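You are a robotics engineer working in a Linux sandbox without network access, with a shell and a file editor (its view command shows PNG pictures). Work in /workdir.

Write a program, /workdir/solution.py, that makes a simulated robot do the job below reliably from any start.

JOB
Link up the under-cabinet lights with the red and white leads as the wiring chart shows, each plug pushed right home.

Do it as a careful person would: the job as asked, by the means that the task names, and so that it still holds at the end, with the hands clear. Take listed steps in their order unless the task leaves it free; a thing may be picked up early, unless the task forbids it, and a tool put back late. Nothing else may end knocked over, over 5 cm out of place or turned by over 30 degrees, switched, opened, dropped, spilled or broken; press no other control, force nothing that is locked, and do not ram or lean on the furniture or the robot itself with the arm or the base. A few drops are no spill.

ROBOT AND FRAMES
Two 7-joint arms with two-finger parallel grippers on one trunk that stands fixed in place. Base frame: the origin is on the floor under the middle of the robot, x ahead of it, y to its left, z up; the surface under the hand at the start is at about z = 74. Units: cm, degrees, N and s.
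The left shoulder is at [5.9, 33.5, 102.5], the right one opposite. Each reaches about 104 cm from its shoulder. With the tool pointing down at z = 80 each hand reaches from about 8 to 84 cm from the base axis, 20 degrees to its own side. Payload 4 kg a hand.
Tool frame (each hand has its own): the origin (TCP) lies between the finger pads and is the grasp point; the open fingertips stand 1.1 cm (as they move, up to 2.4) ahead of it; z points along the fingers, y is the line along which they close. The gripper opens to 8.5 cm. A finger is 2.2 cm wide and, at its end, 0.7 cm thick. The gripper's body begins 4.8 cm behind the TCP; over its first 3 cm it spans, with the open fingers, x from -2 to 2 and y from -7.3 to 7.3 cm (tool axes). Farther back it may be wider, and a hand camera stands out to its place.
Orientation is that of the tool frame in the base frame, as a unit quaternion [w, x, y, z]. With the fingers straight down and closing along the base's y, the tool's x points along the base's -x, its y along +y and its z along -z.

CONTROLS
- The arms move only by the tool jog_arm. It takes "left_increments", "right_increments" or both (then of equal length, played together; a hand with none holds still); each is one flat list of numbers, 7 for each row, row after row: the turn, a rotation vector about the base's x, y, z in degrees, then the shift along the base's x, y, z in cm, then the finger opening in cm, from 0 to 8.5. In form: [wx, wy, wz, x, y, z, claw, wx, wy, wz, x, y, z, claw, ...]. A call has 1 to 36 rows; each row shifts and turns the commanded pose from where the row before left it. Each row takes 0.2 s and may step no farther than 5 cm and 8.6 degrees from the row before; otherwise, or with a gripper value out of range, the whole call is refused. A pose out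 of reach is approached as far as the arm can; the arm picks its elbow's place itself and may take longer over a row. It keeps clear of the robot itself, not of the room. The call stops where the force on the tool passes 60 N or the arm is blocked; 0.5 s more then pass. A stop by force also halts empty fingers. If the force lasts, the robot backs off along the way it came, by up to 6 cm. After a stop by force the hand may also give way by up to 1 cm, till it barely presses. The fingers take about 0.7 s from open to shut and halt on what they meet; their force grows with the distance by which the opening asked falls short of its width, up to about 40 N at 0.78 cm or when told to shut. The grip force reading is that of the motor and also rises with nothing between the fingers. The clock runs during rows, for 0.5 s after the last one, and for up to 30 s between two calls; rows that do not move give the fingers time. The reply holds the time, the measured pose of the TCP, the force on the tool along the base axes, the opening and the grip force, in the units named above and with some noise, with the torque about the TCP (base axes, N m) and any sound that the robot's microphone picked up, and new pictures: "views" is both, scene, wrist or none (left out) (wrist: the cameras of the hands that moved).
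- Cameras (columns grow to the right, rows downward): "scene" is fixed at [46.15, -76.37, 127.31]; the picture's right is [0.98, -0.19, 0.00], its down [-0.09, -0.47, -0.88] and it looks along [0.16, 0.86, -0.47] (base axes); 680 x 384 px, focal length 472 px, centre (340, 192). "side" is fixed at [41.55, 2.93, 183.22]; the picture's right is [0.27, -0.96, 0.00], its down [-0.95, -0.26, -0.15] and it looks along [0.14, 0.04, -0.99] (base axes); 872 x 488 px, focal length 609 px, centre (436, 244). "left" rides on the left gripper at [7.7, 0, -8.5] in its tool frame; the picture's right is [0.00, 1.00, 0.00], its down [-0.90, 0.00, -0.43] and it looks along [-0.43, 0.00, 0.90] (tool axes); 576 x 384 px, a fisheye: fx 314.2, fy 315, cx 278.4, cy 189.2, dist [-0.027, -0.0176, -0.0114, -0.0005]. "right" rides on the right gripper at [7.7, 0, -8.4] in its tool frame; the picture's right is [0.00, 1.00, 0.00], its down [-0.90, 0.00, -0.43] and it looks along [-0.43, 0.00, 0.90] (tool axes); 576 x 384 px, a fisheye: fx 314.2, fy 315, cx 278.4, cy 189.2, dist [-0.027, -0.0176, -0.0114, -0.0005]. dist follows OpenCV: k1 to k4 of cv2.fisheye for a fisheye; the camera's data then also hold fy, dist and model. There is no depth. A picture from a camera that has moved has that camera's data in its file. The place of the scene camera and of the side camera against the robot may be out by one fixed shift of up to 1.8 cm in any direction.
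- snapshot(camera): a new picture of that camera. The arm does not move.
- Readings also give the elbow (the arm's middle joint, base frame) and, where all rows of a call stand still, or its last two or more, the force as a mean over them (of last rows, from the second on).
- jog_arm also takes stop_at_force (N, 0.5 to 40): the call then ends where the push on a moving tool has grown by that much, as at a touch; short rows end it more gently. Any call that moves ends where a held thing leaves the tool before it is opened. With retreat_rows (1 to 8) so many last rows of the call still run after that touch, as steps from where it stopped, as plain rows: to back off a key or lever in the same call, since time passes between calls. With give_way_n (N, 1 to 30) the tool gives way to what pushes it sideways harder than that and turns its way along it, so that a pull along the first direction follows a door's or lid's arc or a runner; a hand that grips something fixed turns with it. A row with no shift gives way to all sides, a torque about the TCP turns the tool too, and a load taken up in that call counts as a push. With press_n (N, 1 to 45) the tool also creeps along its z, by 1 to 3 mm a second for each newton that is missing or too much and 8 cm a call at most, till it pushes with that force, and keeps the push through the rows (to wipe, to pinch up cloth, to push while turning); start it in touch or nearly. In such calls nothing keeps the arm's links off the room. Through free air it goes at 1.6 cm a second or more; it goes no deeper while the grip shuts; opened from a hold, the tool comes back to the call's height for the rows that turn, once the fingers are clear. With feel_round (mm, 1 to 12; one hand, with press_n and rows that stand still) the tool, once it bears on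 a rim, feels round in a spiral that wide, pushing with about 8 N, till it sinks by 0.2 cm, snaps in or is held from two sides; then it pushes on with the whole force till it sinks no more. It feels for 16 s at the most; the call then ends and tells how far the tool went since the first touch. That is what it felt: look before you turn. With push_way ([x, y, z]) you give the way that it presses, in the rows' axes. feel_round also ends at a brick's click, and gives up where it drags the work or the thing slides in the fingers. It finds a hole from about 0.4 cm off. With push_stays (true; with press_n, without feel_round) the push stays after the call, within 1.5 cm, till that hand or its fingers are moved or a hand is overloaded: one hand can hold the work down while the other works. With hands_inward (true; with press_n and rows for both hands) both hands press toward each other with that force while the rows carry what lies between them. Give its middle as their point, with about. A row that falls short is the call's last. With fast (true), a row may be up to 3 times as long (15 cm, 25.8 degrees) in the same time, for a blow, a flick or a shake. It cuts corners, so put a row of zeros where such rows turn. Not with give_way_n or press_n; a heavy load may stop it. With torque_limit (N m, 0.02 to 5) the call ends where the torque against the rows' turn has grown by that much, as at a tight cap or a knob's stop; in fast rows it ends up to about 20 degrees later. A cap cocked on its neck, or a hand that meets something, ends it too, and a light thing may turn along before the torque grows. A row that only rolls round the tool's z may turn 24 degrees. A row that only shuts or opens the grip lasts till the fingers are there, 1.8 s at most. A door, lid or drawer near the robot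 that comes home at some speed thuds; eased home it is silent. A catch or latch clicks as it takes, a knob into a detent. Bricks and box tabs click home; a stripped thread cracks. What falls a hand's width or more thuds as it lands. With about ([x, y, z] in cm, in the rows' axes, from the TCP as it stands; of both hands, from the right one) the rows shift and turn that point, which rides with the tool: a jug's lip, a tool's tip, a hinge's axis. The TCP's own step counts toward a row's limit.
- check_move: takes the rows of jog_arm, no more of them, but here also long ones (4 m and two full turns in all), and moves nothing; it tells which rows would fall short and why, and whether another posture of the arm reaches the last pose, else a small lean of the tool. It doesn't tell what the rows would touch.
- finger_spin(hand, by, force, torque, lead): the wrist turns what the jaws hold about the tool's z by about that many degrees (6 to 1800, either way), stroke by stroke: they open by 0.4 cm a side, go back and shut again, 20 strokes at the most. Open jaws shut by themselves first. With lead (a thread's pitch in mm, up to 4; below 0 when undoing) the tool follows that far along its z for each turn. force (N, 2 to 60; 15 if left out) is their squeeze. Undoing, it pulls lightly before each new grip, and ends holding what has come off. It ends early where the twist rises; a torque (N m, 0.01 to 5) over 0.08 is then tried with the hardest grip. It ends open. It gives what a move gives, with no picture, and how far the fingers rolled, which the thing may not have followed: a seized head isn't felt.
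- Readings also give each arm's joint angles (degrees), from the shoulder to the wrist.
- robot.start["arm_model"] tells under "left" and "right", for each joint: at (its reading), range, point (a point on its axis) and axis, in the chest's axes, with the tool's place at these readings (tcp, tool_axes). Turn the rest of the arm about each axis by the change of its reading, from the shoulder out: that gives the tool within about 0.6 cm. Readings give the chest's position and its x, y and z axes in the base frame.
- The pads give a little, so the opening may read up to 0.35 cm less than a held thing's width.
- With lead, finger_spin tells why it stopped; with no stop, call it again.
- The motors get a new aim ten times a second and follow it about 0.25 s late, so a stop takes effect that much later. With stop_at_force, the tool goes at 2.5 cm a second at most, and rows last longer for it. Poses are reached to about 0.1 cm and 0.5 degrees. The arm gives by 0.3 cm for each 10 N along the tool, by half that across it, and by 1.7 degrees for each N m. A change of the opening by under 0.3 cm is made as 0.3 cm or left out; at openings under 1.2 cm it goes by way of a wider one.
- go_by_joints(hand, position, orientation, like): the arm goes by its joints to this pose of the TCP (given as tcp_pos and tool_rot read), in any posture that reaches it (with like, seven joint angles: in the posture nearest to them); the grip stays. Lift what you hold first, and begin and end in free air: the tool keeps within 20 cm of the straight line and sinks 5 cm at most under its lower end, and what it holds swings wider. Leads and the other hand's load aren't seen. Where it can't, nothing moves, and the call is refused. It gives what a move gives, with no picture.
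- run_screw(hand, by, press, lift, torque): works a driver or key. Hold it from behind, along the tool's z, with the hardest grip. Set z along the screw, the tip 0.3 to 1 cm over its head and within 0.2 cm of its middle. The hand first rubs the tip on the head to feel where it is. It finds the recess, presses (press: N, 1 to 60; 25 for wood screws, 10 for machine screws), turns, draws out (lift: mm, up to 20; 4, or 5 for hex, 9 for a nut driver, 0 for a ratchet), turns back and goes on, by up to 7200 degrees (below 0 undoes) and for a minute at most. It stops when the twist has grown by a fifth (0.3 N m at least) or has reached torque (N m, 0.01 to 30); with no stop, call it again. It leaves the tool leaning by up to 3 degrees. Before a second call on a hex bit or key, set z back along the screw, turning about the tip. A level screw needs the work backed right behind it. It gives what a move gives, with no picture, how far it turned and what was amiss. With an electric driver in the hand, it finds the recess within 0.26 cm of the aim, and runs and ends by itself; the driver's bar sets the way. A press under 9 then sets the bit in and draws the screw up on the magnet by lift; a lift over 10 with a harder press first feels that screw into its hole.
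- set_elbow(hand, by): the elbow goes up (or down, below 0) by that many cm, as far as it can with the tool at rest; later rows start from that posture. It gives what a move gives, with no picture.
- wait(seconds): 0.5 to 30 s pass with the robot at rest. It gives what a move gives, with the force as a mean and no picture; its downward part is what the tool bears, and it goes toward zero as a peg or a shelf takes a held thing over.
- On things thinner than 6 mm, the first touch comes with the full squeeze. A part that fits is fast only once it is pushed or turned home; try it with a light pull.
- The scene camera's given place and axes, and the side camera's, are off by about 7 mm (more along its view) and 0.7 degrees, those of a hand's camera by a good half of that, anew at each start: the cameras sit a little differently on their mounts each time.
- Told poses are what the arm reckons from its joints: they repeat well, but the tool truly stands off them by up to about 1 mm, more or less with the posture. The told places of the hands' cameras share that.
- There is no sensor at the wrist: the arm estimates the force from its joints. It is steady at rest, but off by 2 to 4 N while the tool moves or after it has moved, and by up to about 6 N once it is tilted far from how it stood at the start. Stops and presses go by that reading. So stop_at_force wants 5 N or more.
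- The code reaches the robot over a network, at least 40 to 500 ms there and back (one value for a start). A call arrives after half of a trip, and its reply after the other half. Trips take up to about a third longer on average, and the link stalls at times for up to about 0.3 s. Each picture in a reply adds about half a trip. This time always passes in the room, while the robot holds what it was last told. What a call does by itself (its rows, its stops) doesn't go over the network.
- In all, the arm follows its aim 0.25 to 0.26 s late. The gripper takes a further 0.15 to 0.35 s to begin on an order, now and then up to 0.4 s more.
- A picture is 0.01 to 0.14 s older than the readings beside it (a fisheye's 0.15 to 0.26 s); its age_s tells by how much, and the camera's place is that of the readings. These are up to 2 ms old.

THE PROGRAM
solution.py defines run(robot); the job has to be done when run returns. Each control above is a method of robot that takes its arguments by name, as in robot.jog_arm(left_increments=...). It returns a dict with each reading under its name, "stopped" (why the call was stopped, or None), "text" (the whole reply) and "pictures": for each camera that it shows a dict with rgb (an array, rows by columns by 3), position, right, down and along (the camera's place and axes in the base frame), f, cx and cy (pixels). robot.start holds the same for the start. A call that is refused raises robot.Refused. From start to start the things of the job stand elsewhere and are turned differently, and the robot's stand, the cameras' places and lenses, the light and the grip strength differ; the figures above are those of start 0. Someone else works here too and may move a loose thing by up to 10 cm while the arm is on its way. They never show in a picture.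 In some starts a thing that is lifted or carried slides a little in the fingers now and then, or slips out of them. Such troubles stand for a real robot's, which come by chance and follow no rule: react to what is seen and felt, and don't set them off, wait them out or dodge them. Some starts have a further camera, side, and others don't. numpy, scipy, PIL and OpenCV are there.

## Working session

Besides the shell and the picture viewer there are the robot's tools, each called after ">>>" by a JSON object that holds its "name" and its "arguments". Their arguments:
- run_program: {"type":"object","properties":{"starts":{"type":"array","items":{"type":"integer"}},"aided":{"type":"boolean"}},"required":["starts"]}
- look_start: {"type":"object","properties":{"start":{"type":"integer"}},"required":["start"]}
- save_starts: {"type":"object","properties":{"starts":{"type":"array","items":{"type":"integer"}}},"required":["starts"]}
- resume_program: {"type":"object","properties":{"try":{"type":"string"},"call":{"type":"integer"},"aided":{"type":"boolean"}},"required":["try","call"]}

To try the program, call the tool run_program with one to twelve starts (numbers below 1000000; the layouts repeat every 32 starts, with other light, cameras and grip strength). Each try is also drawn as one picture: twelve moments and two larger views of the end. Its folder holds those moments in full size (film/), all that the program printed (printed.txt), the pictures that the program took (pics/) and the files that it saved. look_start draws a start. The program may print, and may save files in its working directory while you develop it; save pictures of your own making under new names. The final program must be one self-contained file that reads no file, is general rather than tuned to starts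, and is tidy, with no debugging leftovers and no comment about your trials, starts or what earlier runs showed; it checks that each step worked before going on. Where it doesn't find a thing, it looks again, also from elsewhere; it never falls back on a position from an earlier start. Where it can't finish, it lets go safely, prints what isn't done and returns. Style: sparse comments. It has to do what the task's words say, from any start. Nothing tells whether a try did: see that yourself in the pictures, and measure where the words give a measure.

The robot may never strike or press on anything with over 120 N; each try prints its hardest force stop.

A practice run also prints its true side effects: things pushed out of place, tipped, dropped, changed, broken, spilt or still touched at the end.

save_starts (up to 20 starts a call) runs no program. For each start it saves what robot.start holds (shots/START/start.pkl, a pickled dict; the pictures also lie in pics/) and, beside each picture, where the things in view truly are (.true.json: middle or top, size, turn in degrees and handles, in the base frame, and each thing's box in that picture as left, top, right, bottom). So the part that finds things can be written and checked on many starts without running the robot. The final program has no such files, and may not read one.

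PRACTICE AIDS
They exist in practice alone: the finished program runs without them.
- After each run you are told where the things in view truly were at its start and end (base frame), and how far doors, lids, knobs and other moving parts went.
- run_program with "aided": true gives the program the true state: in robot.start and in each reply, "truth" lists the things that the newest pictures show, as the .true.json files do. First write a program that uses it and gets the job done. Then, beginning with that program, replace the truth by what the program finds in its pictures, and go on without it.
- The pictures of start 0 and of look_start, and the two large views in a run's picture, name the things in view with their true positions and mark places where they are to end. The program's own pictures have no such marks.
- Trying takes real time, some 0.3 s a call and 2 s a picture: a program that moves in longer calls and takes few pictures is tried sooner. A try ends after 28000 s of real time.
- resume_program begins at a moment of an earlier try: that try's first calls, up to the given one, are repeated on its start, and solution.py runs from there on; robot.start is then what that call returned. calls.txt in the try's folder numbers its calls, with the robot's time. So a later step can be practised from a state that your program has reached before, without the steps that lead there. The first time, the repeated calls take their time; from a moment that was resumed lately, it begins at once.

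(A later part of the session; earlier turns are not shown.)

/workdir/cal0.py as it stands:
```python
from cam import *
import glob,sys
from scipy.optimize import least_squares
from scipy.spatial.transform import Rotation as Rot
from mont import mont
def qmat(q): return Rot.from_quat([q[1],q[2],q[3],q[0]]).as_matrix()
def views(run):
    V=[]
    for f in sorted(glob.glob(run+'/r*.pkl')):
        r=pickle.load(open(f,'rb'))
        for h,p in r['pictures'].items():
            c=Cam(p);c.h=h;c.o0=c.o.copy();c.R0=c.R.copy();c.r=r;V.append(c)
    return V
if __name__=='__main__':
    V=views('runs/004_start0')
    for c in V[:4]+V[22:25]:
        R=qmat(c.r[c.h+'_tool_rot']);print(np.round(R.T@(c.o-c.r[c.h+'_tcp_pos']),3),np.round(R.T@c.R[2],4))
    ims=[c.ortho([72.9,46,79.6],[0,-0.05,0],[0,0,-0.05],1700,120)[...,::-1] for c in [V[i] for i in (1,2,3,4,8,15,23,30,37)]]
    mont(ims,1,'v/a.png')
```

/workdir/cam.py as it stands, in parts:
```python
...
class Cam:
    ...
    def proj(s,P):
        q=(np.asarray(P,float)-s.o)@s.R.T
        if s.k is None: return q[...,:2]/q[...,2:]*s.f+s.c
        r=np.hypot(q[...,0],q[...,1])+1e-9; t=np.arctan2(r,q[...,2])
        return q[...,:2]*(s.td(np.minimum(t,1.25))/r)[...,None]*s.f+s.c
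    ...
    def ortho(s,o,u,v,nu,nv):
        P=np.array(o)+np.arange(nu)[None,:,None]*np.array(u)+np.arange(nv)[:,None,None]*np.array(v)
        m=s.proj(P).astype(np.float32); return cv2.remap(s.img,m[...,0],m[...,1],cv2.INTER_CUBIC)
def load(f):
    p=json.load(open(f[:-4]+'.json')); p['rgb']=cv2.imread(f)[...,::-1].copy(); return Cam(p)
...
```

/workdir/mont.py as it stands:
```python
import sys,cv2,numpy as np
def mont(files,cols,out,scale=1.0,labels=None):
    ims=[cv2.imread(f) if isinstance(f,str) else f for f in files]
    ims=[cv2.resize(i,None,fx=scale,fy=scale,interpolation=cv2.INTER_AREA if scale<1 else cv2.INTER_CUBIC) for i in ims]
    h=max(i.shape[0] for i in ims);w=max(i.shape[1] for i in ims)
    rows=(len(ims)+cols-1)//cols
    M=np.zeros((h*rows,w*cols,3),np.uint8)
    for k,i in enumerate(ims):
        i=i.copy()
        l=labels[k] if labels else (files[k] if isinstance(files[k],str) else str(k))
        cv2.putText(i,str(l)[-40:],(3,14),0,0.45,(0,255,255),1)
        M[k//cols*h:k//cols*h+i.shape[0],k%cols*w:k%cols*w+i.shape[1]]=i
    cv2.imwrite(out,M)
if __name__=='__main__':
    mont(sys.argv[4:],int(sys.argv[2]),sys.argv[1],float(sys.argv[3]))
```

View /workdir/v/a.png

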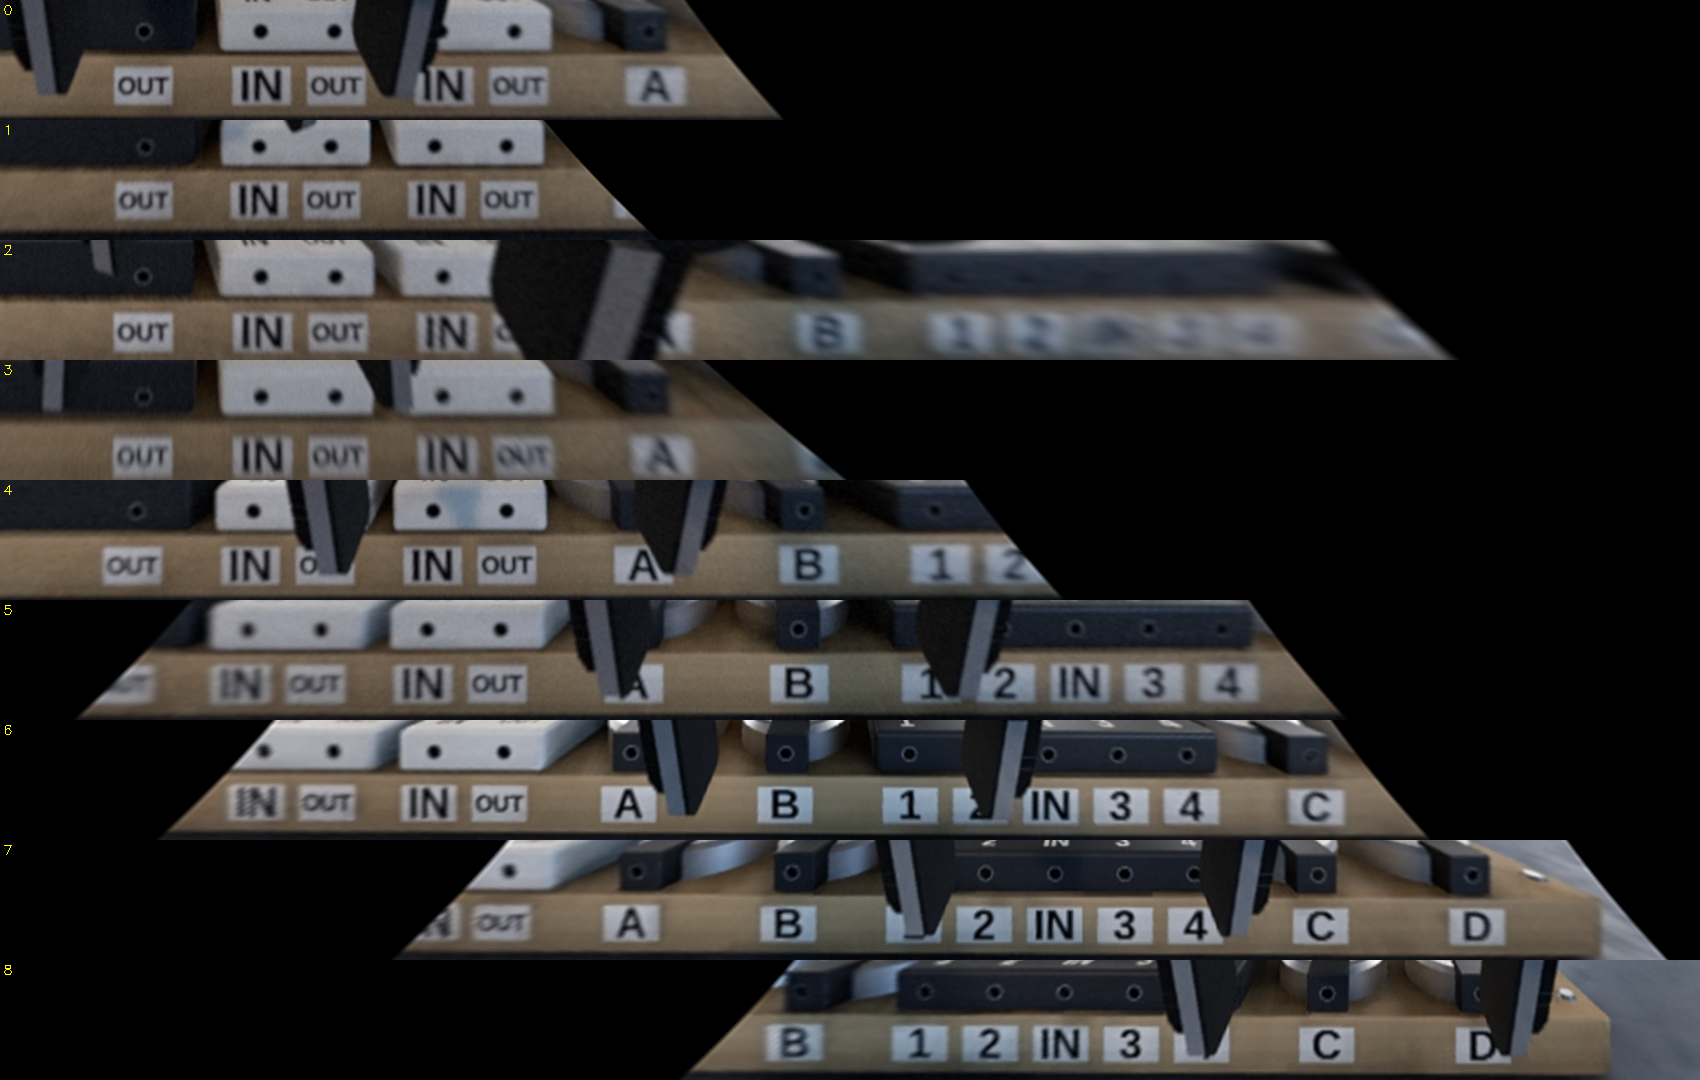

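```bash
cd /workdir && cat > cal1.py <<'E'
from cal0 import *
Y0=np.array([38.8,33.0,29.3,24.3,20.7,14.3,6.3,0.1,-3.5,-7.1,-10.7,-14.3,-20.4,-28.3])
WHITE=[1,2,3,4]
PX=0.04
def template(white):
    g=np.arange(-16,17)*PX; r=np.hypot(*np.meshgrid(g,g))
    if white: T=np.clip((r-0.31)/PX+.5,0,1)
    else: T=0.35*np.clip((r-0.29)/PX+.5,0,1)+0.65*np.clip(np.minimum(r-0.29,0.39-r)/PX+.5,0,1)
    return cv2.GaussianBlur(T.astype(np.float32),(0,0),1.3)
TM=[template(0),template(1)]
def detect(c,P,k,win,u=np.array([0,-1.,0])):
    n=int(win/PX)+16; v=np.array([0,0,-1.])
    o=P-(u+v)*n*PX
    uv=c.proj(P)
    if not(15<uv[0]<561 and 15<uv[1]<369): return None
    J=np.array([c.proj(P+u*.1)-uv,c.proj(P+v*.1)-uv])*10
    s=np.linalg.svd(J)[1][1]
    if s<8: return None
    G=c.ortho(o,u*PX,v*PX,2*n+1,2*n+1).astype(np.float32).mean(2)
    S=cv2.matchTemplate(G,TM[k in WHITE],cv2.TM_CCOEFF_NORMED)
    i,j=np.unravel_index(S.argmax(),S.shape)
    if not(0<i<S.shape[0]-1 and 0<j<S.shape[1]-1): return None
    sub=lambda a,b,c:0.5*(a-c)/(a-2*b+c)
    Q=o+u*PX*(j+16+sub(*S[i,j-1:j+2]))+v*PX*(i+16+sub(*S[i-1:i+2,j]))
    return c.proj(Q),S[i,j],s
def apply(c,x):
    c.R=Rot.from_rotvec(x[:3]).as_matrix()@c.R0; c.o=c.o0+x[3:6]@c.R0
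    if len(x)>6:
        c.f=np.array([c.p['f'],c.p['fy']])*(1+x[6]); 
def solve(V,P,he,nk=6):
    for win in (0.9,0.5,0.25):
        obs=[]
        for vi,c in enumerate(V):
            apply(c,he[c.h])
            for k in range(14):
                d=detect(c,P[k],k,win)
                if d and d[1]>(0.9 if k in WHITE else 0.7): obs.append((vi,k,d[0],d[1],d[2]))
        vi=np.array([o[0] for o in obs]);ks=np.array([o[1] for o in obs]);uv=np.array([o[2] for o in obs])
        def res(x):
            h={'left':x[:nk],'right':x[nk:2*nk]};Q=x[2*nk:].reshape(14,3);r=np.zeros((len(obs),2))
            for i,c in enumerate(V):
                apply(c,h[c.h]);m=vi==i;r[m]=c.proj(Q[ks[m]])-uv[m]
            return r.ravel()
        s=least_squares(res,np.r_[he['left'],he['right'],P.ravel()],loss='soft_l1',f_scale=0.7)
        he={'left':s.x[:nk],'right':s.x[nk:2*nk]};P=s.x[2*nk:].reshape(14,3);r=res(s.x).reshape(-1,2)
        print(len(obs),np.median(np.abs(r),0),r.std(0))
    return P,he,obs,r
if __name__=='__main__':
  for run,dx,dy in (('004_start0',0,0),):
    V=[c for c in views('runs/'+run) if c.o[2]<100]
    for nk in (6,7):
        P=np.c_[np.full(14,72.9+dx),Y0+dy,np.full(14,78.)];he={h:np.zeros(nk) for h in('left','right')}
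        P,he,obs,r=solve(V,P,he,nk)
        print(np.round(P,3).T);print(np.round(np.diff(P[:,1]),2))
        for h in he:print(h,np.round(np.degrees(he[h][:3]),2),np.round(he[h][3:],4))
        vi=np.array([o[0] for o in obs])
        if nk==6:
          for i in range(len(V)):
            if (vi==i).any():print(i,(vi==i).sum(),np.round(r[vi==i].mean(0),2),np.round(r[vi==i].std(0),2))
E
python3 cal1.py
```

```text
185 [0.23709426 0.2446816 ] [0.36662872 0.41725314]
185 [0.22873942 0.24587277] [0.34633905 0.43530865]
185 [0.23241134 0.24770463] [0.34641985 0.43485529]
[[ 72.695  72.693  72.719  72.736  72.731  72.758  72.754  72.726  72.722
   72.721  72.727  72.735  72.72   72.643]
 [ 39.447  33.754  30.156  24.98   21.38   14.773   6.787   0.378  -3.214
   -6.816 -10.413 -14.011 -20.411 -28.396]
 [ 78.083  78.082  78.074  78.078  78.089  78.064  78.085  78.09   78.084
   78.088  78.082  78.072  78.072  78.134]]
[-5.69 -3.6  -5.18 -3.6  -6.61 -7.99 -6.41 -3.59 -3.6  -3.6  -3.6  -6.4
 -7.98]
left [ 0.33 -0.01  0.03] [ 0.6797 -0.0957  0.2949]
right [0.19 0.15 0.15] [-0.0715 -0.2966 -0.8622]
0 4 [ 0.3  -0.02] [0.1  0.18]
1 5 [ 0.11 -0.14] [0.12 0.14]
2 4 [-0.03  0.27] [0.18 0.02]
3 2 [0.22 0.41] [0.01 0.05]
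4 5 [-0.21  0.04] [0.09 0.03]
5 3 [0.41 0.52] [0.03 0.14]
6 3 [-0.11 -0.93] [0.09 0.08]
7 5 [-0.24 -0.12] [0.12 0.09]
8 5 [-0.18  0.63] [0.13 0.11]
9 6 [ 0.61 -0.19] [0.26 0.12]
10 2 [-0.01 -0.28] [0.02 0.  ]
11 7 [-0.12  0.14] [0.1  0.16]
12 5 [-0.47 -0.78] [0.06 0.17]
13 4 [-0.29 -0.17] [0.11 0.09]
14 4 [-0.39 -1.  ] [0.16 0.37]
15 5 [-0.06  0.5 ] [0.09 0.19]
16 6 [0.17 0.35] [0.1  0.26]
17 1 [-0.02 -0.53] [0. 0.]
18 7 [0.42 0.67] [0.19 0.14]
19 5 [-0.56 -0.36] [0.08 0.25]
20 5 [ 0.44 -0.35] [0.19 0.1 ]
21 5 [ 0.6  -0.06] [0.27 0.08]
22 5 [-0.04  0.1 ] [0.09 0.07]
23 6 [0.   0.02] [0.16 0.13]
24 3 [-0.84 -1.41] [0.11 0.33]
25 6 [0.17 0.15] [0.14 0.08]
26 5 [-0.43  0.38] [0.14 0.18]
27 4 [ 0.2  -0.44] [0.15 0.13]
28 6 [-0.33 -0.1 ] [0.13 0.16]
29 6 [-0.35  0.39] [0.09 0.12]
30 5 [-0.09 -0.21] [0.11 0.22]
32 7 [0.07 0.19] [0.1  0.15]
33 5 [0.37 0.19] [0.06 0.08]
34 5 [ 0.22 -0.38] [0.2  0.09]
35 3 [-0.38 -0.16] [0.02 0.08]
36 3 [-0.27 -0.04] [0.08 0.05]
37 6 [ 0.18 -0.08] [0.15 0.12]
39 5 [0.16 0.16] [0.06 0.09]
40 3 [0.11 0.1 ] [0.12 0.07]
41 4 [ 0.1  -0.09] [0.24 0.05]
185 [0.23642946 0.24292823] [0.36481901 0.41778628]
185 [0.22302474 0.23950134] [0.34463779 0.43568693]
185 [0.22362762 0.23810783] [0.34501192 0.43485768]
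[[ 72.682  72.692  72.72   72.73   72.726  72.759  72.748  72.727  72.72
   72.717  72.723  72.735  72.717  72.641]
 [ 39.445  33.755  30.157  24.981  21.381  14.774   6.787   0.379  -3.214
   -6.816 -10.414 -14.011 -20.412 -28.395]
 [ 78.089  78.078  78.07   78.08   78.09   78.061  78.088  78.087  78.085
   78.09   78.084  78.071  78.073  78.134]]
[-5.69 -3.6  -5.18 -3.6  -6.61 -7.99 -6.41 -3.59 -3.6  -3.6  -3.6  -6.4
 -7.98]
left [ 0.33 -0.01  0.03] [ 0.6797 -0.0975  0.3649 -0.0026]
right [0.19 0.16 0.15] [-0.0676 -0.2992 -0.8327 -0.0012]
```

```bash
cd /workdir
cat > t.py <<'E'
from cal1 import *
he={'left':np.r_[np.radians([0.33,-0.01,0.03]),0.6797,-0.0957,0.2949],'right':np.r_[np.radians([0.19,0.15,0.15]),-0.0715,-0.2966,-0.8622]}
V=views('runs/003_start0')
for c in V: apply(c,he[c.h])
def grid(im,n):
    im=im[...,::-1].copy()
    for i in range(0,im.shape[1],n): im[:6,i]=(0,255,255); im[-6:,i]=(0,255,255)
    for i in range(0,im.shape[0],n): im[i,:6]=(0,255,255); im[i,-6:]=(0,255,255)
    return im
ims=[]
for vi,ctr,a in ((8,(66.5,-1.2),-28),(9,(66.1,-19.5),0),(3,(63.2,12.5),-9),(5,(66.9,37.4),17),(0,(66.9,37.4),17)):
    c=V[vi];u=np.array([np.cos(np.radians(a)),np.sin(np.radians(a)),0]);v=np.array([u[1],-u[0],0])
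    for z in (75.3,74.65):
        ims.append(grid(c.ortho(np.r_[ctr,z]-4*u-2*v,u*.02,v*.02,400,200),50))
for vi,y in ((8,-3.214),(4,24.98)):
  for x in (72.72,72.4):
    ims.append(grid(V[vi].ortho([x,y+4,77.5],[0,-.02,0],[0,0,-.02],400,200),50))
mont(ims,4,'v/a.png')
E
python3 t.py
```

```text
(no output)
```

View /workdir/v/a.png

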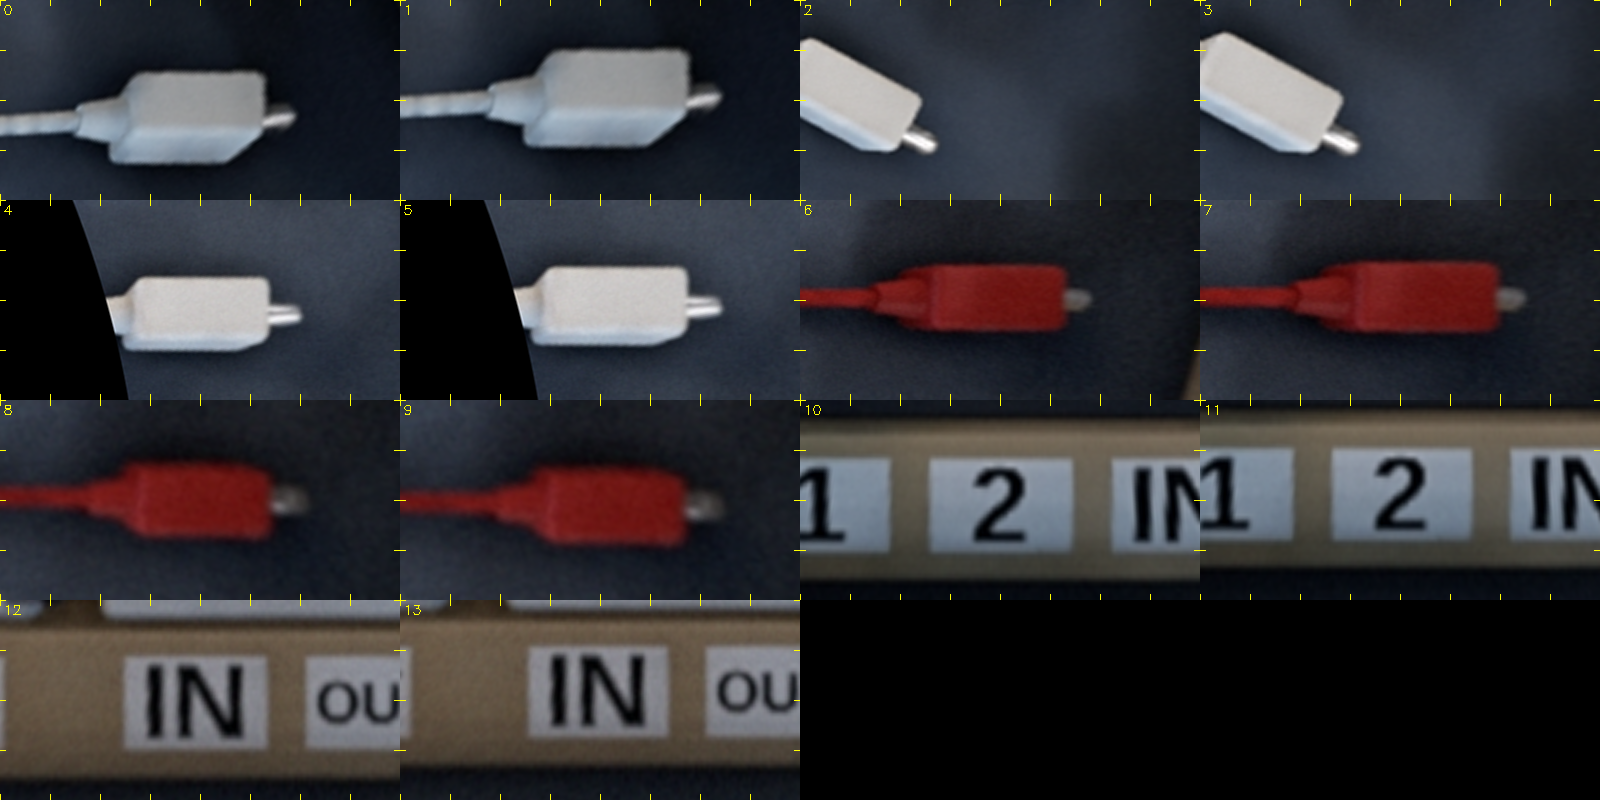

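```bash
cd /workdir && df -h . | tail -1 && mkdir -p src && cat > src/a_base.py <<'E'
"""Wire up the under-cabinet lights: find the batten and the leads with the hand cameras, then plug in each lead."""
import itertools

import cv2
import numpy as np
from scipy import ndimage
from scipy.optimize import least_squares, linear_sum_assignment
from scipy.spatial.transform import Rotation

# Sockets from left to right, with their distance along the batten from its middle (cm).
SOCKETS = {
    'driver OUT': 33.95, 'sensor IN': 28.25, 'sensor OUT': 24.65, 'dimmer IN': 19.45, 'dimmer OUT': 15.85,
    'light A': 9.25, 'light B': 1.25, 'splitter 1': -5.15, 'splitter 2': -8.75, 'splitter IN': -12.35,
    'splitter 3': -15.95, 'splitter 4': -19.55, 'light C': -25.95, 'light D': -33.95,
}
SOCKET_HEIGHT = 4.1
LABEL_HEIGHT, LABEL_WIDTH, LABEL_PROUD = 1.6, 2.8, 0.35
TABLE_GUESS = 74.0

UP = np.array([0.0, 0.0, 1.0])
DOWN = np.diag([-1.0, 1.0, -1.0])
SIDE = {'left': 1, 'right': -1}


def turn(axis, degrees):
    return Rotation.from_euler(axis, degrees, degrees=True).as_matrix()


def tool(yaw, tilt=0.0, roll=0.0):
    """Fingers down, leaning forward by tilt, with the camera behind them as seen along yaw."""
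    return turn('z', yaw) @ turn('x', roll) @ turn('y', -tilt) @ DOWN


def heading(yaw):
    return np.array([np.cos(np.radians(yaw)), np.sin(np.radians(yaw)), 0.0])


def wrap(degrees):
    return (degrees + 180.0) % 360.0 - 180.0


def length(v):
    return np.linalg.norm(v, axis=-1)


class View:
    """A fisheye picture of a hand camera; mount is the correction of its told place."""

    def __init__(self, picture, hand, mount):
        self.rgb = np.ascontiguousarray(picture['rgb'])
        self.hand = hand
        self.size = np.array(self.rgb.shape[1::-1])
        self.focal = np.array([picture['f'], picture.get('fy', picture['f'])])
        self.centre = np.array([picture['cx'], picture['cy']])
        self.dist = np.array(picture.get('dist', np.zeros(4)))
        u, _, v = np.linalg.svd(np.array([picture['right'], picture['down'], picture['along']], float))
        self.told = np.array(picture['position'], float), u @ v
        self.remount(mount)

    def remount(self, mount):
        place, axes = self.told
        self.axes = Rotation.from_rotvec(mount[:3]).as_matrix() @ axes
        self.place = place + mount[3:] @ axes

    def bend(self, angle):
        a2, k = angle * angle, self.dist
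        return angle * (1 + a2 * (k[0] + a2 * (k[1] + a2 * (k[2] + a2 * k[3]))))

    def project(self, points):
        q = (np.asarray(points, float) - self.place) @ self.axes.T
        r = np.hypot(q[..., 0], q[..., 1]) + 1e-9
        angle = np.arctan2(r, q[..., 2])
        radius = np.where(angle < 1.15, self.bend(angle), 9.0)
        return q[..., :2] * (radius / r)[..., None] * self.focal + self.centre

    def ray(self, pixels):
        a = (np.asarray(pixels, float) - self.centre) / self.focal
        r = length(a) + 1e-9
        angles = np.linspace(0, 1.25, 1000)
        angle = np.interp(r, self.bend(angles), angles)
        return np.concatenate([a * (np.sin(angle) / r)[..., None], np.cos(angle)[..., None]], -1) @ self.axes

    def inside(self, pixels, margin=2):
        within = ((pixels > margin) & (pixels < self.size - 1 - margin)).all(-1)
        return within & (length((pixels - self.centre) / self.focal) < 0.97)


def sample(image, pixels):
    """Bilinear look-up at an array of pixel positions of any shape."""
    flat = np.asarray(pixels, np.float32).reshape(-1, 2)
    count = len(flat)
    flat = np.concatenate([flat, np.zeros((-count % 512 or 512, 2), np.float32)]).reshape(-1, 512, 2)
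    values = cv2.remap(image, flat, None, cv2.INTER_LINEAR, borderMode=cv2.BORDER_CONSTANT)
    return values.reshape((-1,) + image.shape[2:])[:count].reshape(np.shape(pixels)[:-1] + image.shape[2:])


def peak(before, at, after):
    return 0.5 * (before - after) / min(before - 2 * at + after, -1e-9)


E
cat > src/b_batten.py <<'E'
class Batten:
    """x, y, z are the middle of the row of sockets; plugs go in along `into`."""

    def __init__(self, x, y, z, yaw):
        self.middle, self.yaw = np.array([x, y, z]), yaw
        self.into, self.along = heading(yaw), heading(yaw + 90)
        self.table = z - SOCKET_HEIGHT

    def at(self, back, along, up=0.0):
        return self.middle - back * self.into + along * self.along + up * UP

    def socket(self, name):
        return self.at(0, SOCKETS[name])

    def gap(self, points):
        return (self.middle - points) @ self.into


def find_batten(views):
    """Rough pose from the row of white labels on the wooden front; None if no such row shows."""
    step = 0.4
    xs, ys = np.arange(52, 92, step), np.arange(-70, 70, step)
    s = np.arange(-42, 42, step)
    labels = np.abs(s[:, None] - np.array(list(SOCKETS.values()))).min(1) < LABEL_WIDTH / 2
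    pattern = np.where(labels, -1.0 / labels.sum(), 1.0 / (~labels).sum()).astype(np.float32)[None]
    even = np.full_like(pattern, 1.0 / len(s))
    looks = []
    for view in views:
        r, g, b = np.moveaxis(cv2.GaussianBlur(view.rgb.astype(np.float32), (0, 0), 0.8), -1, 0)
        warm = (np.minimum(r, 1.3 * g) + g - 2 * b) / (r + g + b + 30)
        looks.append(np.dstack([np.clip(warm, -0.1, 0.25), np.log(r + g + b + 30)]))
    best = (0.0, None)
    for yaw in np.arange(-20, 20.1, 0.8):
        grid = xs[:, None, None] * heading(yaw) + ys[None, :, None] * heading(yaw + 90)
        total = 0
        for view, look in zip(views, looks):
            front = view.project(grid + (TABLE_GUESS + LABEL_HEIGHT) * UP)
            floor = view.project(grid + TABLE_GUESS * UP - 1.5 * heading(yaw))
            seen = view.inside(front) & view.inside(floor)
            on, before = sample(look, front), sample(look, floor)
            rise = np.clip(on - before, 0, [0.25, 0.6]).astype(np.float32) * seen[..., None]
            warm = np.ascontiguousarray(rise[..., 0] - 0.12 * seen)
            score = cv2.matchTemplate(warm.astype(np.float32), pattern, cv2.TM_CCORR)
            score += 0.2 * cv2.matchTemplate(np.ascontiguousarray(rise[..., 1]), even, cv2.TM_CCORR)
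            total = total + cv2.blur(score, (3, 3))
        i, j = np.unravel_index(total.argmax(), total.shape)
        if total[i, j] > best[0]:
            x, y, _ = (xs[i] + LABEL_PROUD) * heading(yaw) + (ys[j] - s[0]) * heading(yaw + 90)
            best = (total[i, j], Batten(x, y, TABLE_GUESS + SOCKET_HEIGHT, yaw))
    return best[1]


SOCKET_PIXEL, SOCKET_PATCH = 0.04, 16


def socket_template(pale):
    g = np.arange(-SOCKET_PATCH, SOCKET_PATCH + 1) * SOCKET_PIXEL
    r = np.hypot(*np.meshgrid(g, g))
    edge = lambda d: np.clip(d / SOCKET_PIXEL + 0.5, 0, 1)
    image = edge(r - 0.31) if pale else 0.35 * edge(r - 0.29) + 0.65 * edge(np.minimum(r - 0.29, 0.39 - r))
    return cv2.GaussianBlur(image.astype(np.float32), (0, 0), 1.3)


def spot_socket(view, batten, name, window):
    """Pixel of the middle of an empty socket within window cm of where it is expected, or None."""
    point, right = batten.socket(name), -batten.along
    pixel = view.project(point)
    scale = np.linalg.svd((view.project([point + 0.1 * right, point - 0.1 * UP]) - pixel) * 10)[1][1]
    if not view.inside(pixel, 15) or scale < 8:
        return None
    n = int(window / SOCKET_PIXEL) + SOCKET_PATCH
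    g = np.arange(-n, n + 1) * SOCKET_PIXEL
    patch = sample(view.rgb, view.project(point + g[None, :, None] * right - g[:, None, None] * UP))
    pale = name.startswith(('sensor', 'dimmer'))
    score = cv2.matchTemplate(patch.astype(np.float32).mean(2), socket_template(pale), cv2.TM_CCOEFF_NORMED)
    i, j = np.unravel_index(score.argmax(), score.shape)
    if not (0 < i < len(score) - 1 and 0 < j < len(score) - 1) or score[i, j] < (0.9 if pale else 0.7):
        return None
    across = g[j + SOCKET_PATCH] + SOCKET_PIXEL * peak(*score[i, j - 1:j + 2])
    down = g[i + SOCKET_PATCH] + SOCKET_PIXEL * peak(*score[i - 1:i + 2, j])
    return view.project(point + across * right - down * UP)


def calibrate(views, batten):
    """Fit the batten's pose and both camera mounts to the sockets seen. Returns them with the sightings per hand."""
    x = np.r_[batten.middle, batten.yaw, np.zeros(12)]
    prior = np.r_[[0.01] * 3, [0.6] * 3]

    def unpack(x):
        mounts = {'left': x[4:10], 'right': x[10:16]}
        for view in views:
            view.remount(mounts[view.hand])
        return Batten(*x[:4]), mounts

    def misses(x):
        guess = unpack(x)[0]
        return np.array([view.project(guess.socket(name)) - pixel for view, name, pixel in seen]).reshape(-1, 2)

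    def residuals(x):
        return np.r_[misses(x).ravel(), 0.5 * x[4:10] / prior, 0.5 * x[10:16] / prior, (x[2] - batten.middle[2]) * 0.5]

    for window, loose in ((1.7, 8.0), (1.0, 2.0), (0.4, 0.7)):
        guess = unpack(x)[0]
        seen = [(view, name, spot_socket(view, guess, name, window)) for view in views for name in SOCKETS]
        seen = [s for s in seen if s[2] is not None]
        x = least_squares(residuals, x, loss='soft_l1', f_scale=loose, x_scale='jac').x
    good = length(misses(x)) < 2.0
    counts = {hand: sum(ok and s[0].hand == hand for ok, s in zip(good, seen)) for hand in SIDE}
    return *unpack(x), counts


E
cat > t.py <<'E'
import pickle,glob,time,json
exec(open('src/a_base.py').read()+open('src/b_batten.py').read())
for run in ('004_start0','004_start5','004_start22'):
    V=[]
    for f in sorted(glob.glob(f'runs/{run}/r*.pkl')):
        for h,p in pickle.load(open(f,'rb'))['pictures'].items(): V.append(View(p,h,np.zeros(6)))
    t=time.time();b=find_batten([V[0],V[22]]);print(run,b.middle,b.yaw,time.time()-t)
    for sel in (V,V[1:8]+V[30:37],V[8:15]+V[37:44],V[15:22]+V[23:30]):
        t=time.time();b2,m,c=calibrate(sel,b)
        print(np.round(b2.middle,2),round(b2.yaw,2),[np.round(np.r_[np.degrees(v[:3]),v[3:]],2).tolist() for v in m.values()],[int(v) for v in c.values()],round(time.time()-t,1))
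for s in range(32):
    d=pickle.load(open(f'shots/{s}/start.pkl','rb'))
    b=find_batten([View(d['pictures'][h],h,np.zeros(6)) for h in SIDE]);print(s,np.round(b.middle[:2],1),round(b.yaw,1),end='; ')
E
python3 t.py
```

```text
/dev/vda        252G  1.7G   80G   3% /
004_start0 [72.8266817   4.98366652 78.1       ] -0.799999999999983 0.974048376083374
[72.73  5.53 78.09] 0.01 [[0.29, 0.03, -0.0, 0.71, -0.08, 0.28], [0.2, 0.16, 0.17, -0.07, -0.3, -0.87]] [93, 91] 1.3
[72.72  5.58 78.05] 0.02 [[0.1, 0.19, -0.06, 0.84, -0.02, 0.31], [0.13, 0.05, 0.24, -0.08, -0.3, -0.85]] [26, 34] 0.4
[72.71  5.47 78.07] -0.06 [[0.22, 0.04, -0.08, 0.64, -0.07, 0.26], [0.25, 0.18, 0.09, -0.11, -0.35, -0.86]] [34, 24] 0.4
[72.77  5.55 78.13] 0.06 [[0.34, -0.12, 0.05, 0.66, -0.04, 0.28], [0.11, 0.17, 0.24, -0.04, -0.22, -0.89]] [33, 33] 0.5
004_start5 [72.75 -0.4  78.1 ] 1.7763568394002505e-14 0.9527082443237305
[72.75  0.52 78.06] 0.04 [[0.51, -0.32, 0.07, 0.51, 0.25, 0.12], [-0.05, -0.56, -0.31, 0.1, -0.22, -0.32]] [76, 99] 1.4
[72.73  0.51 78.01] 0.02 [[0.34, -0.05, 0.07, 0.6, 0.29, 0.16], [-0.11, -0.61, -0.32, 0.09, -0.24, -0.32]] [17, 34] 0.4
[72.76  0.49 78.05] -0.02 [[0.88, -0.23, 0.02, 0.52, 0.13, 0.18], [0.07, -0.55, -0.38, 0.09, -0.28, -0.31]] [31, 32] 0.5
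[72.79  0.57 78.12] 0.29 [[0.22, -0.52, 0.19, 0.5, 0.38, 0.06], [-0.11, -0.7, -0.1, 0.08, -0.15, -0.35]] [29, 32] 0.5
004_start22 [72.75 10.8  78.1 ] 1.7763568394002505e-14 0.9842047691345215
[72.66 10.61 78.04] 0.01 [[0.29, 0.36, 0.12, 0.24, 0.14, 0.24], [-0.11, -0.14, -0.08, -0.08, -0.39, 0.37]] [94, 91] 1.4
[72.64 10.66 78.09] 0.0 [[0.16, 0.49, 0.14, 0.34, 0.21, 0.19], [0.06, -0.17, -0.08, -0.05, -0.42, 0.31]] [30, 36] 0.5
[72.67 10.61 78.05] -0.11 [[0.38, 0.35, -0.01, 0.24, 0.14, 0.27], [-0.47, -0.09, -0.19, -0.08, -0.3, 0.32]] [29, 19] 0.4
[72.65 10.57 77.96] 0.19 [[0.31, 0.16, 0.24, 0.11, 0.07, 0.3], [-0.03, -0.13, 0.05, -0.12, -0.47, 0.43]] [36, 36] 0.5
0 [72.7  5.2] 0.0; 1 [72.7  0.6] 0.8; 2 [73.5 -9.2] 0.0; 3 [72.7  0.4] 0.0; 4 [73.1  5.6] 0.0; 5 [72.7 -0.4] 0.0; 6 [73.6 -4.2] 0.8; 7 [72.3 -5.2] 0.0; 8 [72.7  0. ] 0.0; 9 [72.6 10.2] 0.8; 10 [71.9  0.4] 0.0; 11 [72.3  5.6] 0.0; 12 [73.2  0.6] -0.8; 13 [73.1  0.4] 0.0; 14 [73.1  0.8] 0.0; 15 [71.9  0.4] 0.0; 16 [72.8  0.2] 0.8; 17 [72.3 -9.6] 0.0; 18 [72.7 -4.6] -0.8; 19 [72.3  0.4] 0.0; 20 [72.3  1. ] 0.8; 21 [73.1 -4.8] 0.0; 22 [72.7 10.8] 0.0; 23 [72.3 -4.8] 0.0; 24 [72.4  0.2] 0.8; 25 [72.7  0.4] 0.0; 26 [72.7  0.6] 0.8; 27 [72.7  0.4] 0.0; 28 [72.7 -8.8] 0.0; 29 [72.8  5.4] -0.8; 30 [72.7  0.8] 0.0; 31 [72.7  0.4] 0.0; 
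```

```bash
cd /workdir
cat > src/z_dev.py <<'E'


import pickle as _pk, time as _tm
class _Rec:
    """Development only: records every call."""
    def __init__(s, robot):
        s._r = robot; s.start = robot.start; s.Refused = robot.Refused; s._f = open('rec.pkl', 'wb'); s.n = 0
        s._put('start', {}, robot.start)
    def _put(s, name, k, r):
        if isinstance(r, dict):
            r = dict(r); r['pictures'] = {c: {a: b for a, b in p.items() if a != 'rgb'} for c, p in (r.get('pictures') or {}).items()}
        _pk.dump((s.n, name, k, r), s._f); s._f.flush()
    def __getattr__(s, name):
        def call(**k):
            s.n += 1
            try: r = getattr(s._r, name)(**k)
            except s.Refused as e:
                s._put(name, k, 'refused: %s' % e); raise
            s._put(name, k, r); return r
        return call
_log = open('log.txt', 'w'); _rec = None
def log(*a):
    print('[%s]' % (_rec.n if _rec else ''), *[np.round(x, 2).tolist() if isinstance(x, (np.ndarray, float, np.floating)) else x for x in a], file=_log, flush=True)
_run = run
def run(robot):
    global _rec
    _rec = _Rec(robot); _run(_rec)
E
cat > src/x1.py <<'E'
def qmat(q): return Rotation.from_quat([q[1], q[2], q[3], q[0]]).as_matrix()
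class Arm:
    def __init__(s, robot, h):
        s.robot, s.h, s.claw, s.mount = robot, h, 8.5, np.zeros(6); s.read(robot.start); s.sync()
    def read(s, r):
        s.r = r; s.p = np.array(r[s.h + '_tcp_pos']); s.R = qmat(r[s.h + '_tool_rot']); s.F = np.array(r[s.h + '_ft_force']); s.w = r[s.h + '_gripper_width']
    def sync(s): s.cp, s.cR = s.p.copy(), s.R.copy()
    def go(s, p=None, R=None, claw=None, look=False, step=3.5, hold=1, **k):
        p = s.cp if p is None else np.array(p, float); R = s.cR if R is None else R
        if claw is not None: s.claw = claw
        d = p - s.cp; w = Rotation.from_matrix(R @ s.cR.T).as_rotvec(degrees=True)
        n = int(max(1, np.ceil(length(d) / step), np.ceil(length(w) / 7)))
        rows = [[*(w / n), *(d / n), s.claw]] * n + [[0] * 6 + [s.claw]] * hold
        s.read(s.robot.jog_arm(**{s.h + '_increments': [float(v) for r in rows for v in r]}, views=look if isinstance(look, str) else 'wrist' if look else 'none', **k))
        s.cp, s.cR = p, R
        extra = [l for l in s.r['text'].split('\n') if not l.startswith(('left_', 'right_', 'chest', 'time'))]
        log(s.h, 'go', p, 'err', s.p - p, 'rerr', Rotation.from_matrix(s.R @ R.T).as_rotvec(degrees=True), 'F', s.F, 'w', s.w, s.r[s.h + '_grip_force'], extra, k or '')
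        if s.r['stopped'] or 'press_n' in k: s.sync()
        if look: return View(s.r['pictures'][s.h], s.h, s.mount)

def setup(robot):
    A = {h: Arm(robot, h) for h in SIDE}
    b = find_batten([A[h].go([55, 22 * SIDE[h], 96], tool(0), look=True) for h in SIDE])
    V = []
    for h, along in (('left', 20), ('right', -16)):
        for back, dy, up, yaw, tilt, roll in ((7, 0, 4, 0, 15, 0), (9, 0, 7, 35, 15, 0), (9, 0, 7, -20, 15, 0), (4, 0, 8, 0, -5, 0), (9, 0, 7, 0, 30, 0), (9, -3, 8, 0, 15, 20), (9, 3, 8, 0, 15, -20)):
            V.append(A[h].go(b.at(back, along + dy, up), tool(yaw, tilt, roll), look=True))
        A[h].go([50, 42 * SIDE[h], 95], tool(0))
    b, m, c = calibrate(V, b)
    log(b.middle, b.yaw, *m.values(), c)
    for h in SIDE: A[h].mount = m[h]
    return A, b
E
cat > src/x2.py <<'E'
TILT = 15
def run(robot):
    A, b = setup(robot)
    a = A['left']
    for claw in (8.5, 2.8, 1.3):
        a.go([68.5, 25, 79], tool(0, 0), claw=claw, hold=4)
        a.go([68.5, 25, 74.5], step=0.2, stop_at_force=6, hold=0)
        a.go(hold=2)
    a.go([66, 30, 84])
    for ctr, yaw, name, feel in (([65.6, 42.0], 17, 'driver OUT', 0), ([66.9, 37.4], 17, 'sensor IN', 1)):
        R = tool(yaw, TILT)
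        a.go(np.r_[ctr, 84] - 3 * heading(yaw), R, claw=3.0, hold=3, look=True)
        T = [t for t in a.r['truth']['things'] if t['name'] == 'barrel plug'] if isinstance(a.r['truth'], dict) else [t for t in a.r['truth'] if t['name'] == 'barrel plug']
        t = min(T, key=lambda t: length(np.array(t['centre'][:2]) - ctr) + 100 * (t['centre'][2] > 76)); log(t)
        yaw = t['yaw'] + 90; R = tool(yaw, TILT)
        C = np.r_[t['centre'][:2], b.table + 0.65]
        tip = C - 0.3 * heading(yaw) - 0.2 * UP
        P = tip - 2.39 * R[:, 2]
        a.go(P + 3 * UP, R, look=True)
        a.go(P, step=0.6, look=True)
        a.go(claw=0.0, hold=5, look=True)
        local = R.T @ (C - a.p)
        a.go(P + 5 * UP, look='both', step=1.5)
        R = tool(b.yaw, TILT)
        S = b.socket(name)
        home = S - 1.3 * b.into - R @ local
        a.go(home - 3 * b.into, R, look=True, step=1.5)
        a.go(home - 1.3 * b.into, look=True, step=1)
        if not feel:
            for d in (0.9, 0.6, 0.3, 0.1, -0.1, -0.3, -0.5):
                a.go(home - d * b.into, hold=3, look=d in (0.6, -0.5))
        else:
            a.go(home - 1.1 * b.into + 0.2 * b.along, hold=1)
            a.go(hold=5, press_n=30, feel_round=4, push_way=list(b.into), look=True)
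        a.go(claw=2.8, hold=4, look=True)
        a.go(a.cp + 5 * UP - 1 * b.into, look='both')
        log(a.r['truth'])
    a.go([62, 35, 92], tool(0, 0), claw=8.5, look='both')
E
cat src/a_base.py src/b_batten.py src/x1.py src/x2.py src/z_dev.py > solution.py
```

```text
(no output)
```

>>> {"name": "run_program", "arguments": {"starts": [0], "aided": true}}

```text
start 0: the program ran to its end; ended at 112 s after 56 calls; force stops 0; side effects: none; picture: runs/005_start0/film.png
truly, at the start (base frame, cm): link lead middle [55.8, 36.6, 74.2]; barrel plug middle [65.6, 42.0, 74.6], turned -73.0 degrees; barrel plug middle [66.9, 37.4, 74.6], turned -73.0 degrees; link lead middle [48.8, 34.3, 74.4]; barrel plug middle [59.6, 31.7, 74.7], turned -118.0 degrees; barrel plug middle [57.5, 27.1, 74.6], turned -113.0 degrees; link lead middle [47.3, 20.5, 74.2]; barrel plug middle [58.1, 17.6, 74.6], turned -118.0 degrees; barrel plug middle [55.9, 13.3, 74.6], turned -118.0 degrees; link lead middle [52.2, 12.1, 74.3]; barrel plug middle [63.2, 12.5, 74.6], turned -99.0 degrees; barrel plug middle [62.5, 7.7, 74.6], turned -99.0 degrees; link lead middle [55.7, 1.9, 74.2]; barrel plug middle [66.5, -1.2, 74.6], turned -118.0 degrees; barrel plug middle [64.3, -5.4, 74.6], turned -118.0 degrees; link lead middle [54.6, -12.1, 74.2]
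truly, at the end (base frame, cm): link lead middle [61.0, 37.0, 75.7]; barrel plug middle [71.1, 39.5, 78.0], turned -90.0 degrees; barrel plug middle [71.3, 33.8, 78.2], turned -90.0 degrees; link lead middle [49.0, 34.5, 74.2]; barrel plug middle [59.9, 31.7, 74.6], turned -119.0 degrees; barrel plug middle [57.5, 27.1, 74.6], turned -113.0 degrees; link lead middle [47.3, 20.5, 74.2]; barrel plug middle [58.1, 17.6, 74.6], turned -118.0 degrees; barrel plug middle [55.9, 13.3, 74.6], turned -118.0 degrees; link lead middle [52.2, 12.1, 74.3]; barrel plug middle [63.2, 12.5, 74.6], turned -99.0 degrees; barrel plug middle [62.5, 7.7, 74.6], turned -99.0 degrees; link lead middle [55.7, 1.9, 74.2]; barrel plug middle [66.5, -1.2, 74.6], turned -118.0 degrees; barrel plug middle [64.3, -5.4, 74.6], turned -118.0 degrees; link lead middle [54.6, -12.1, 74.2]
```

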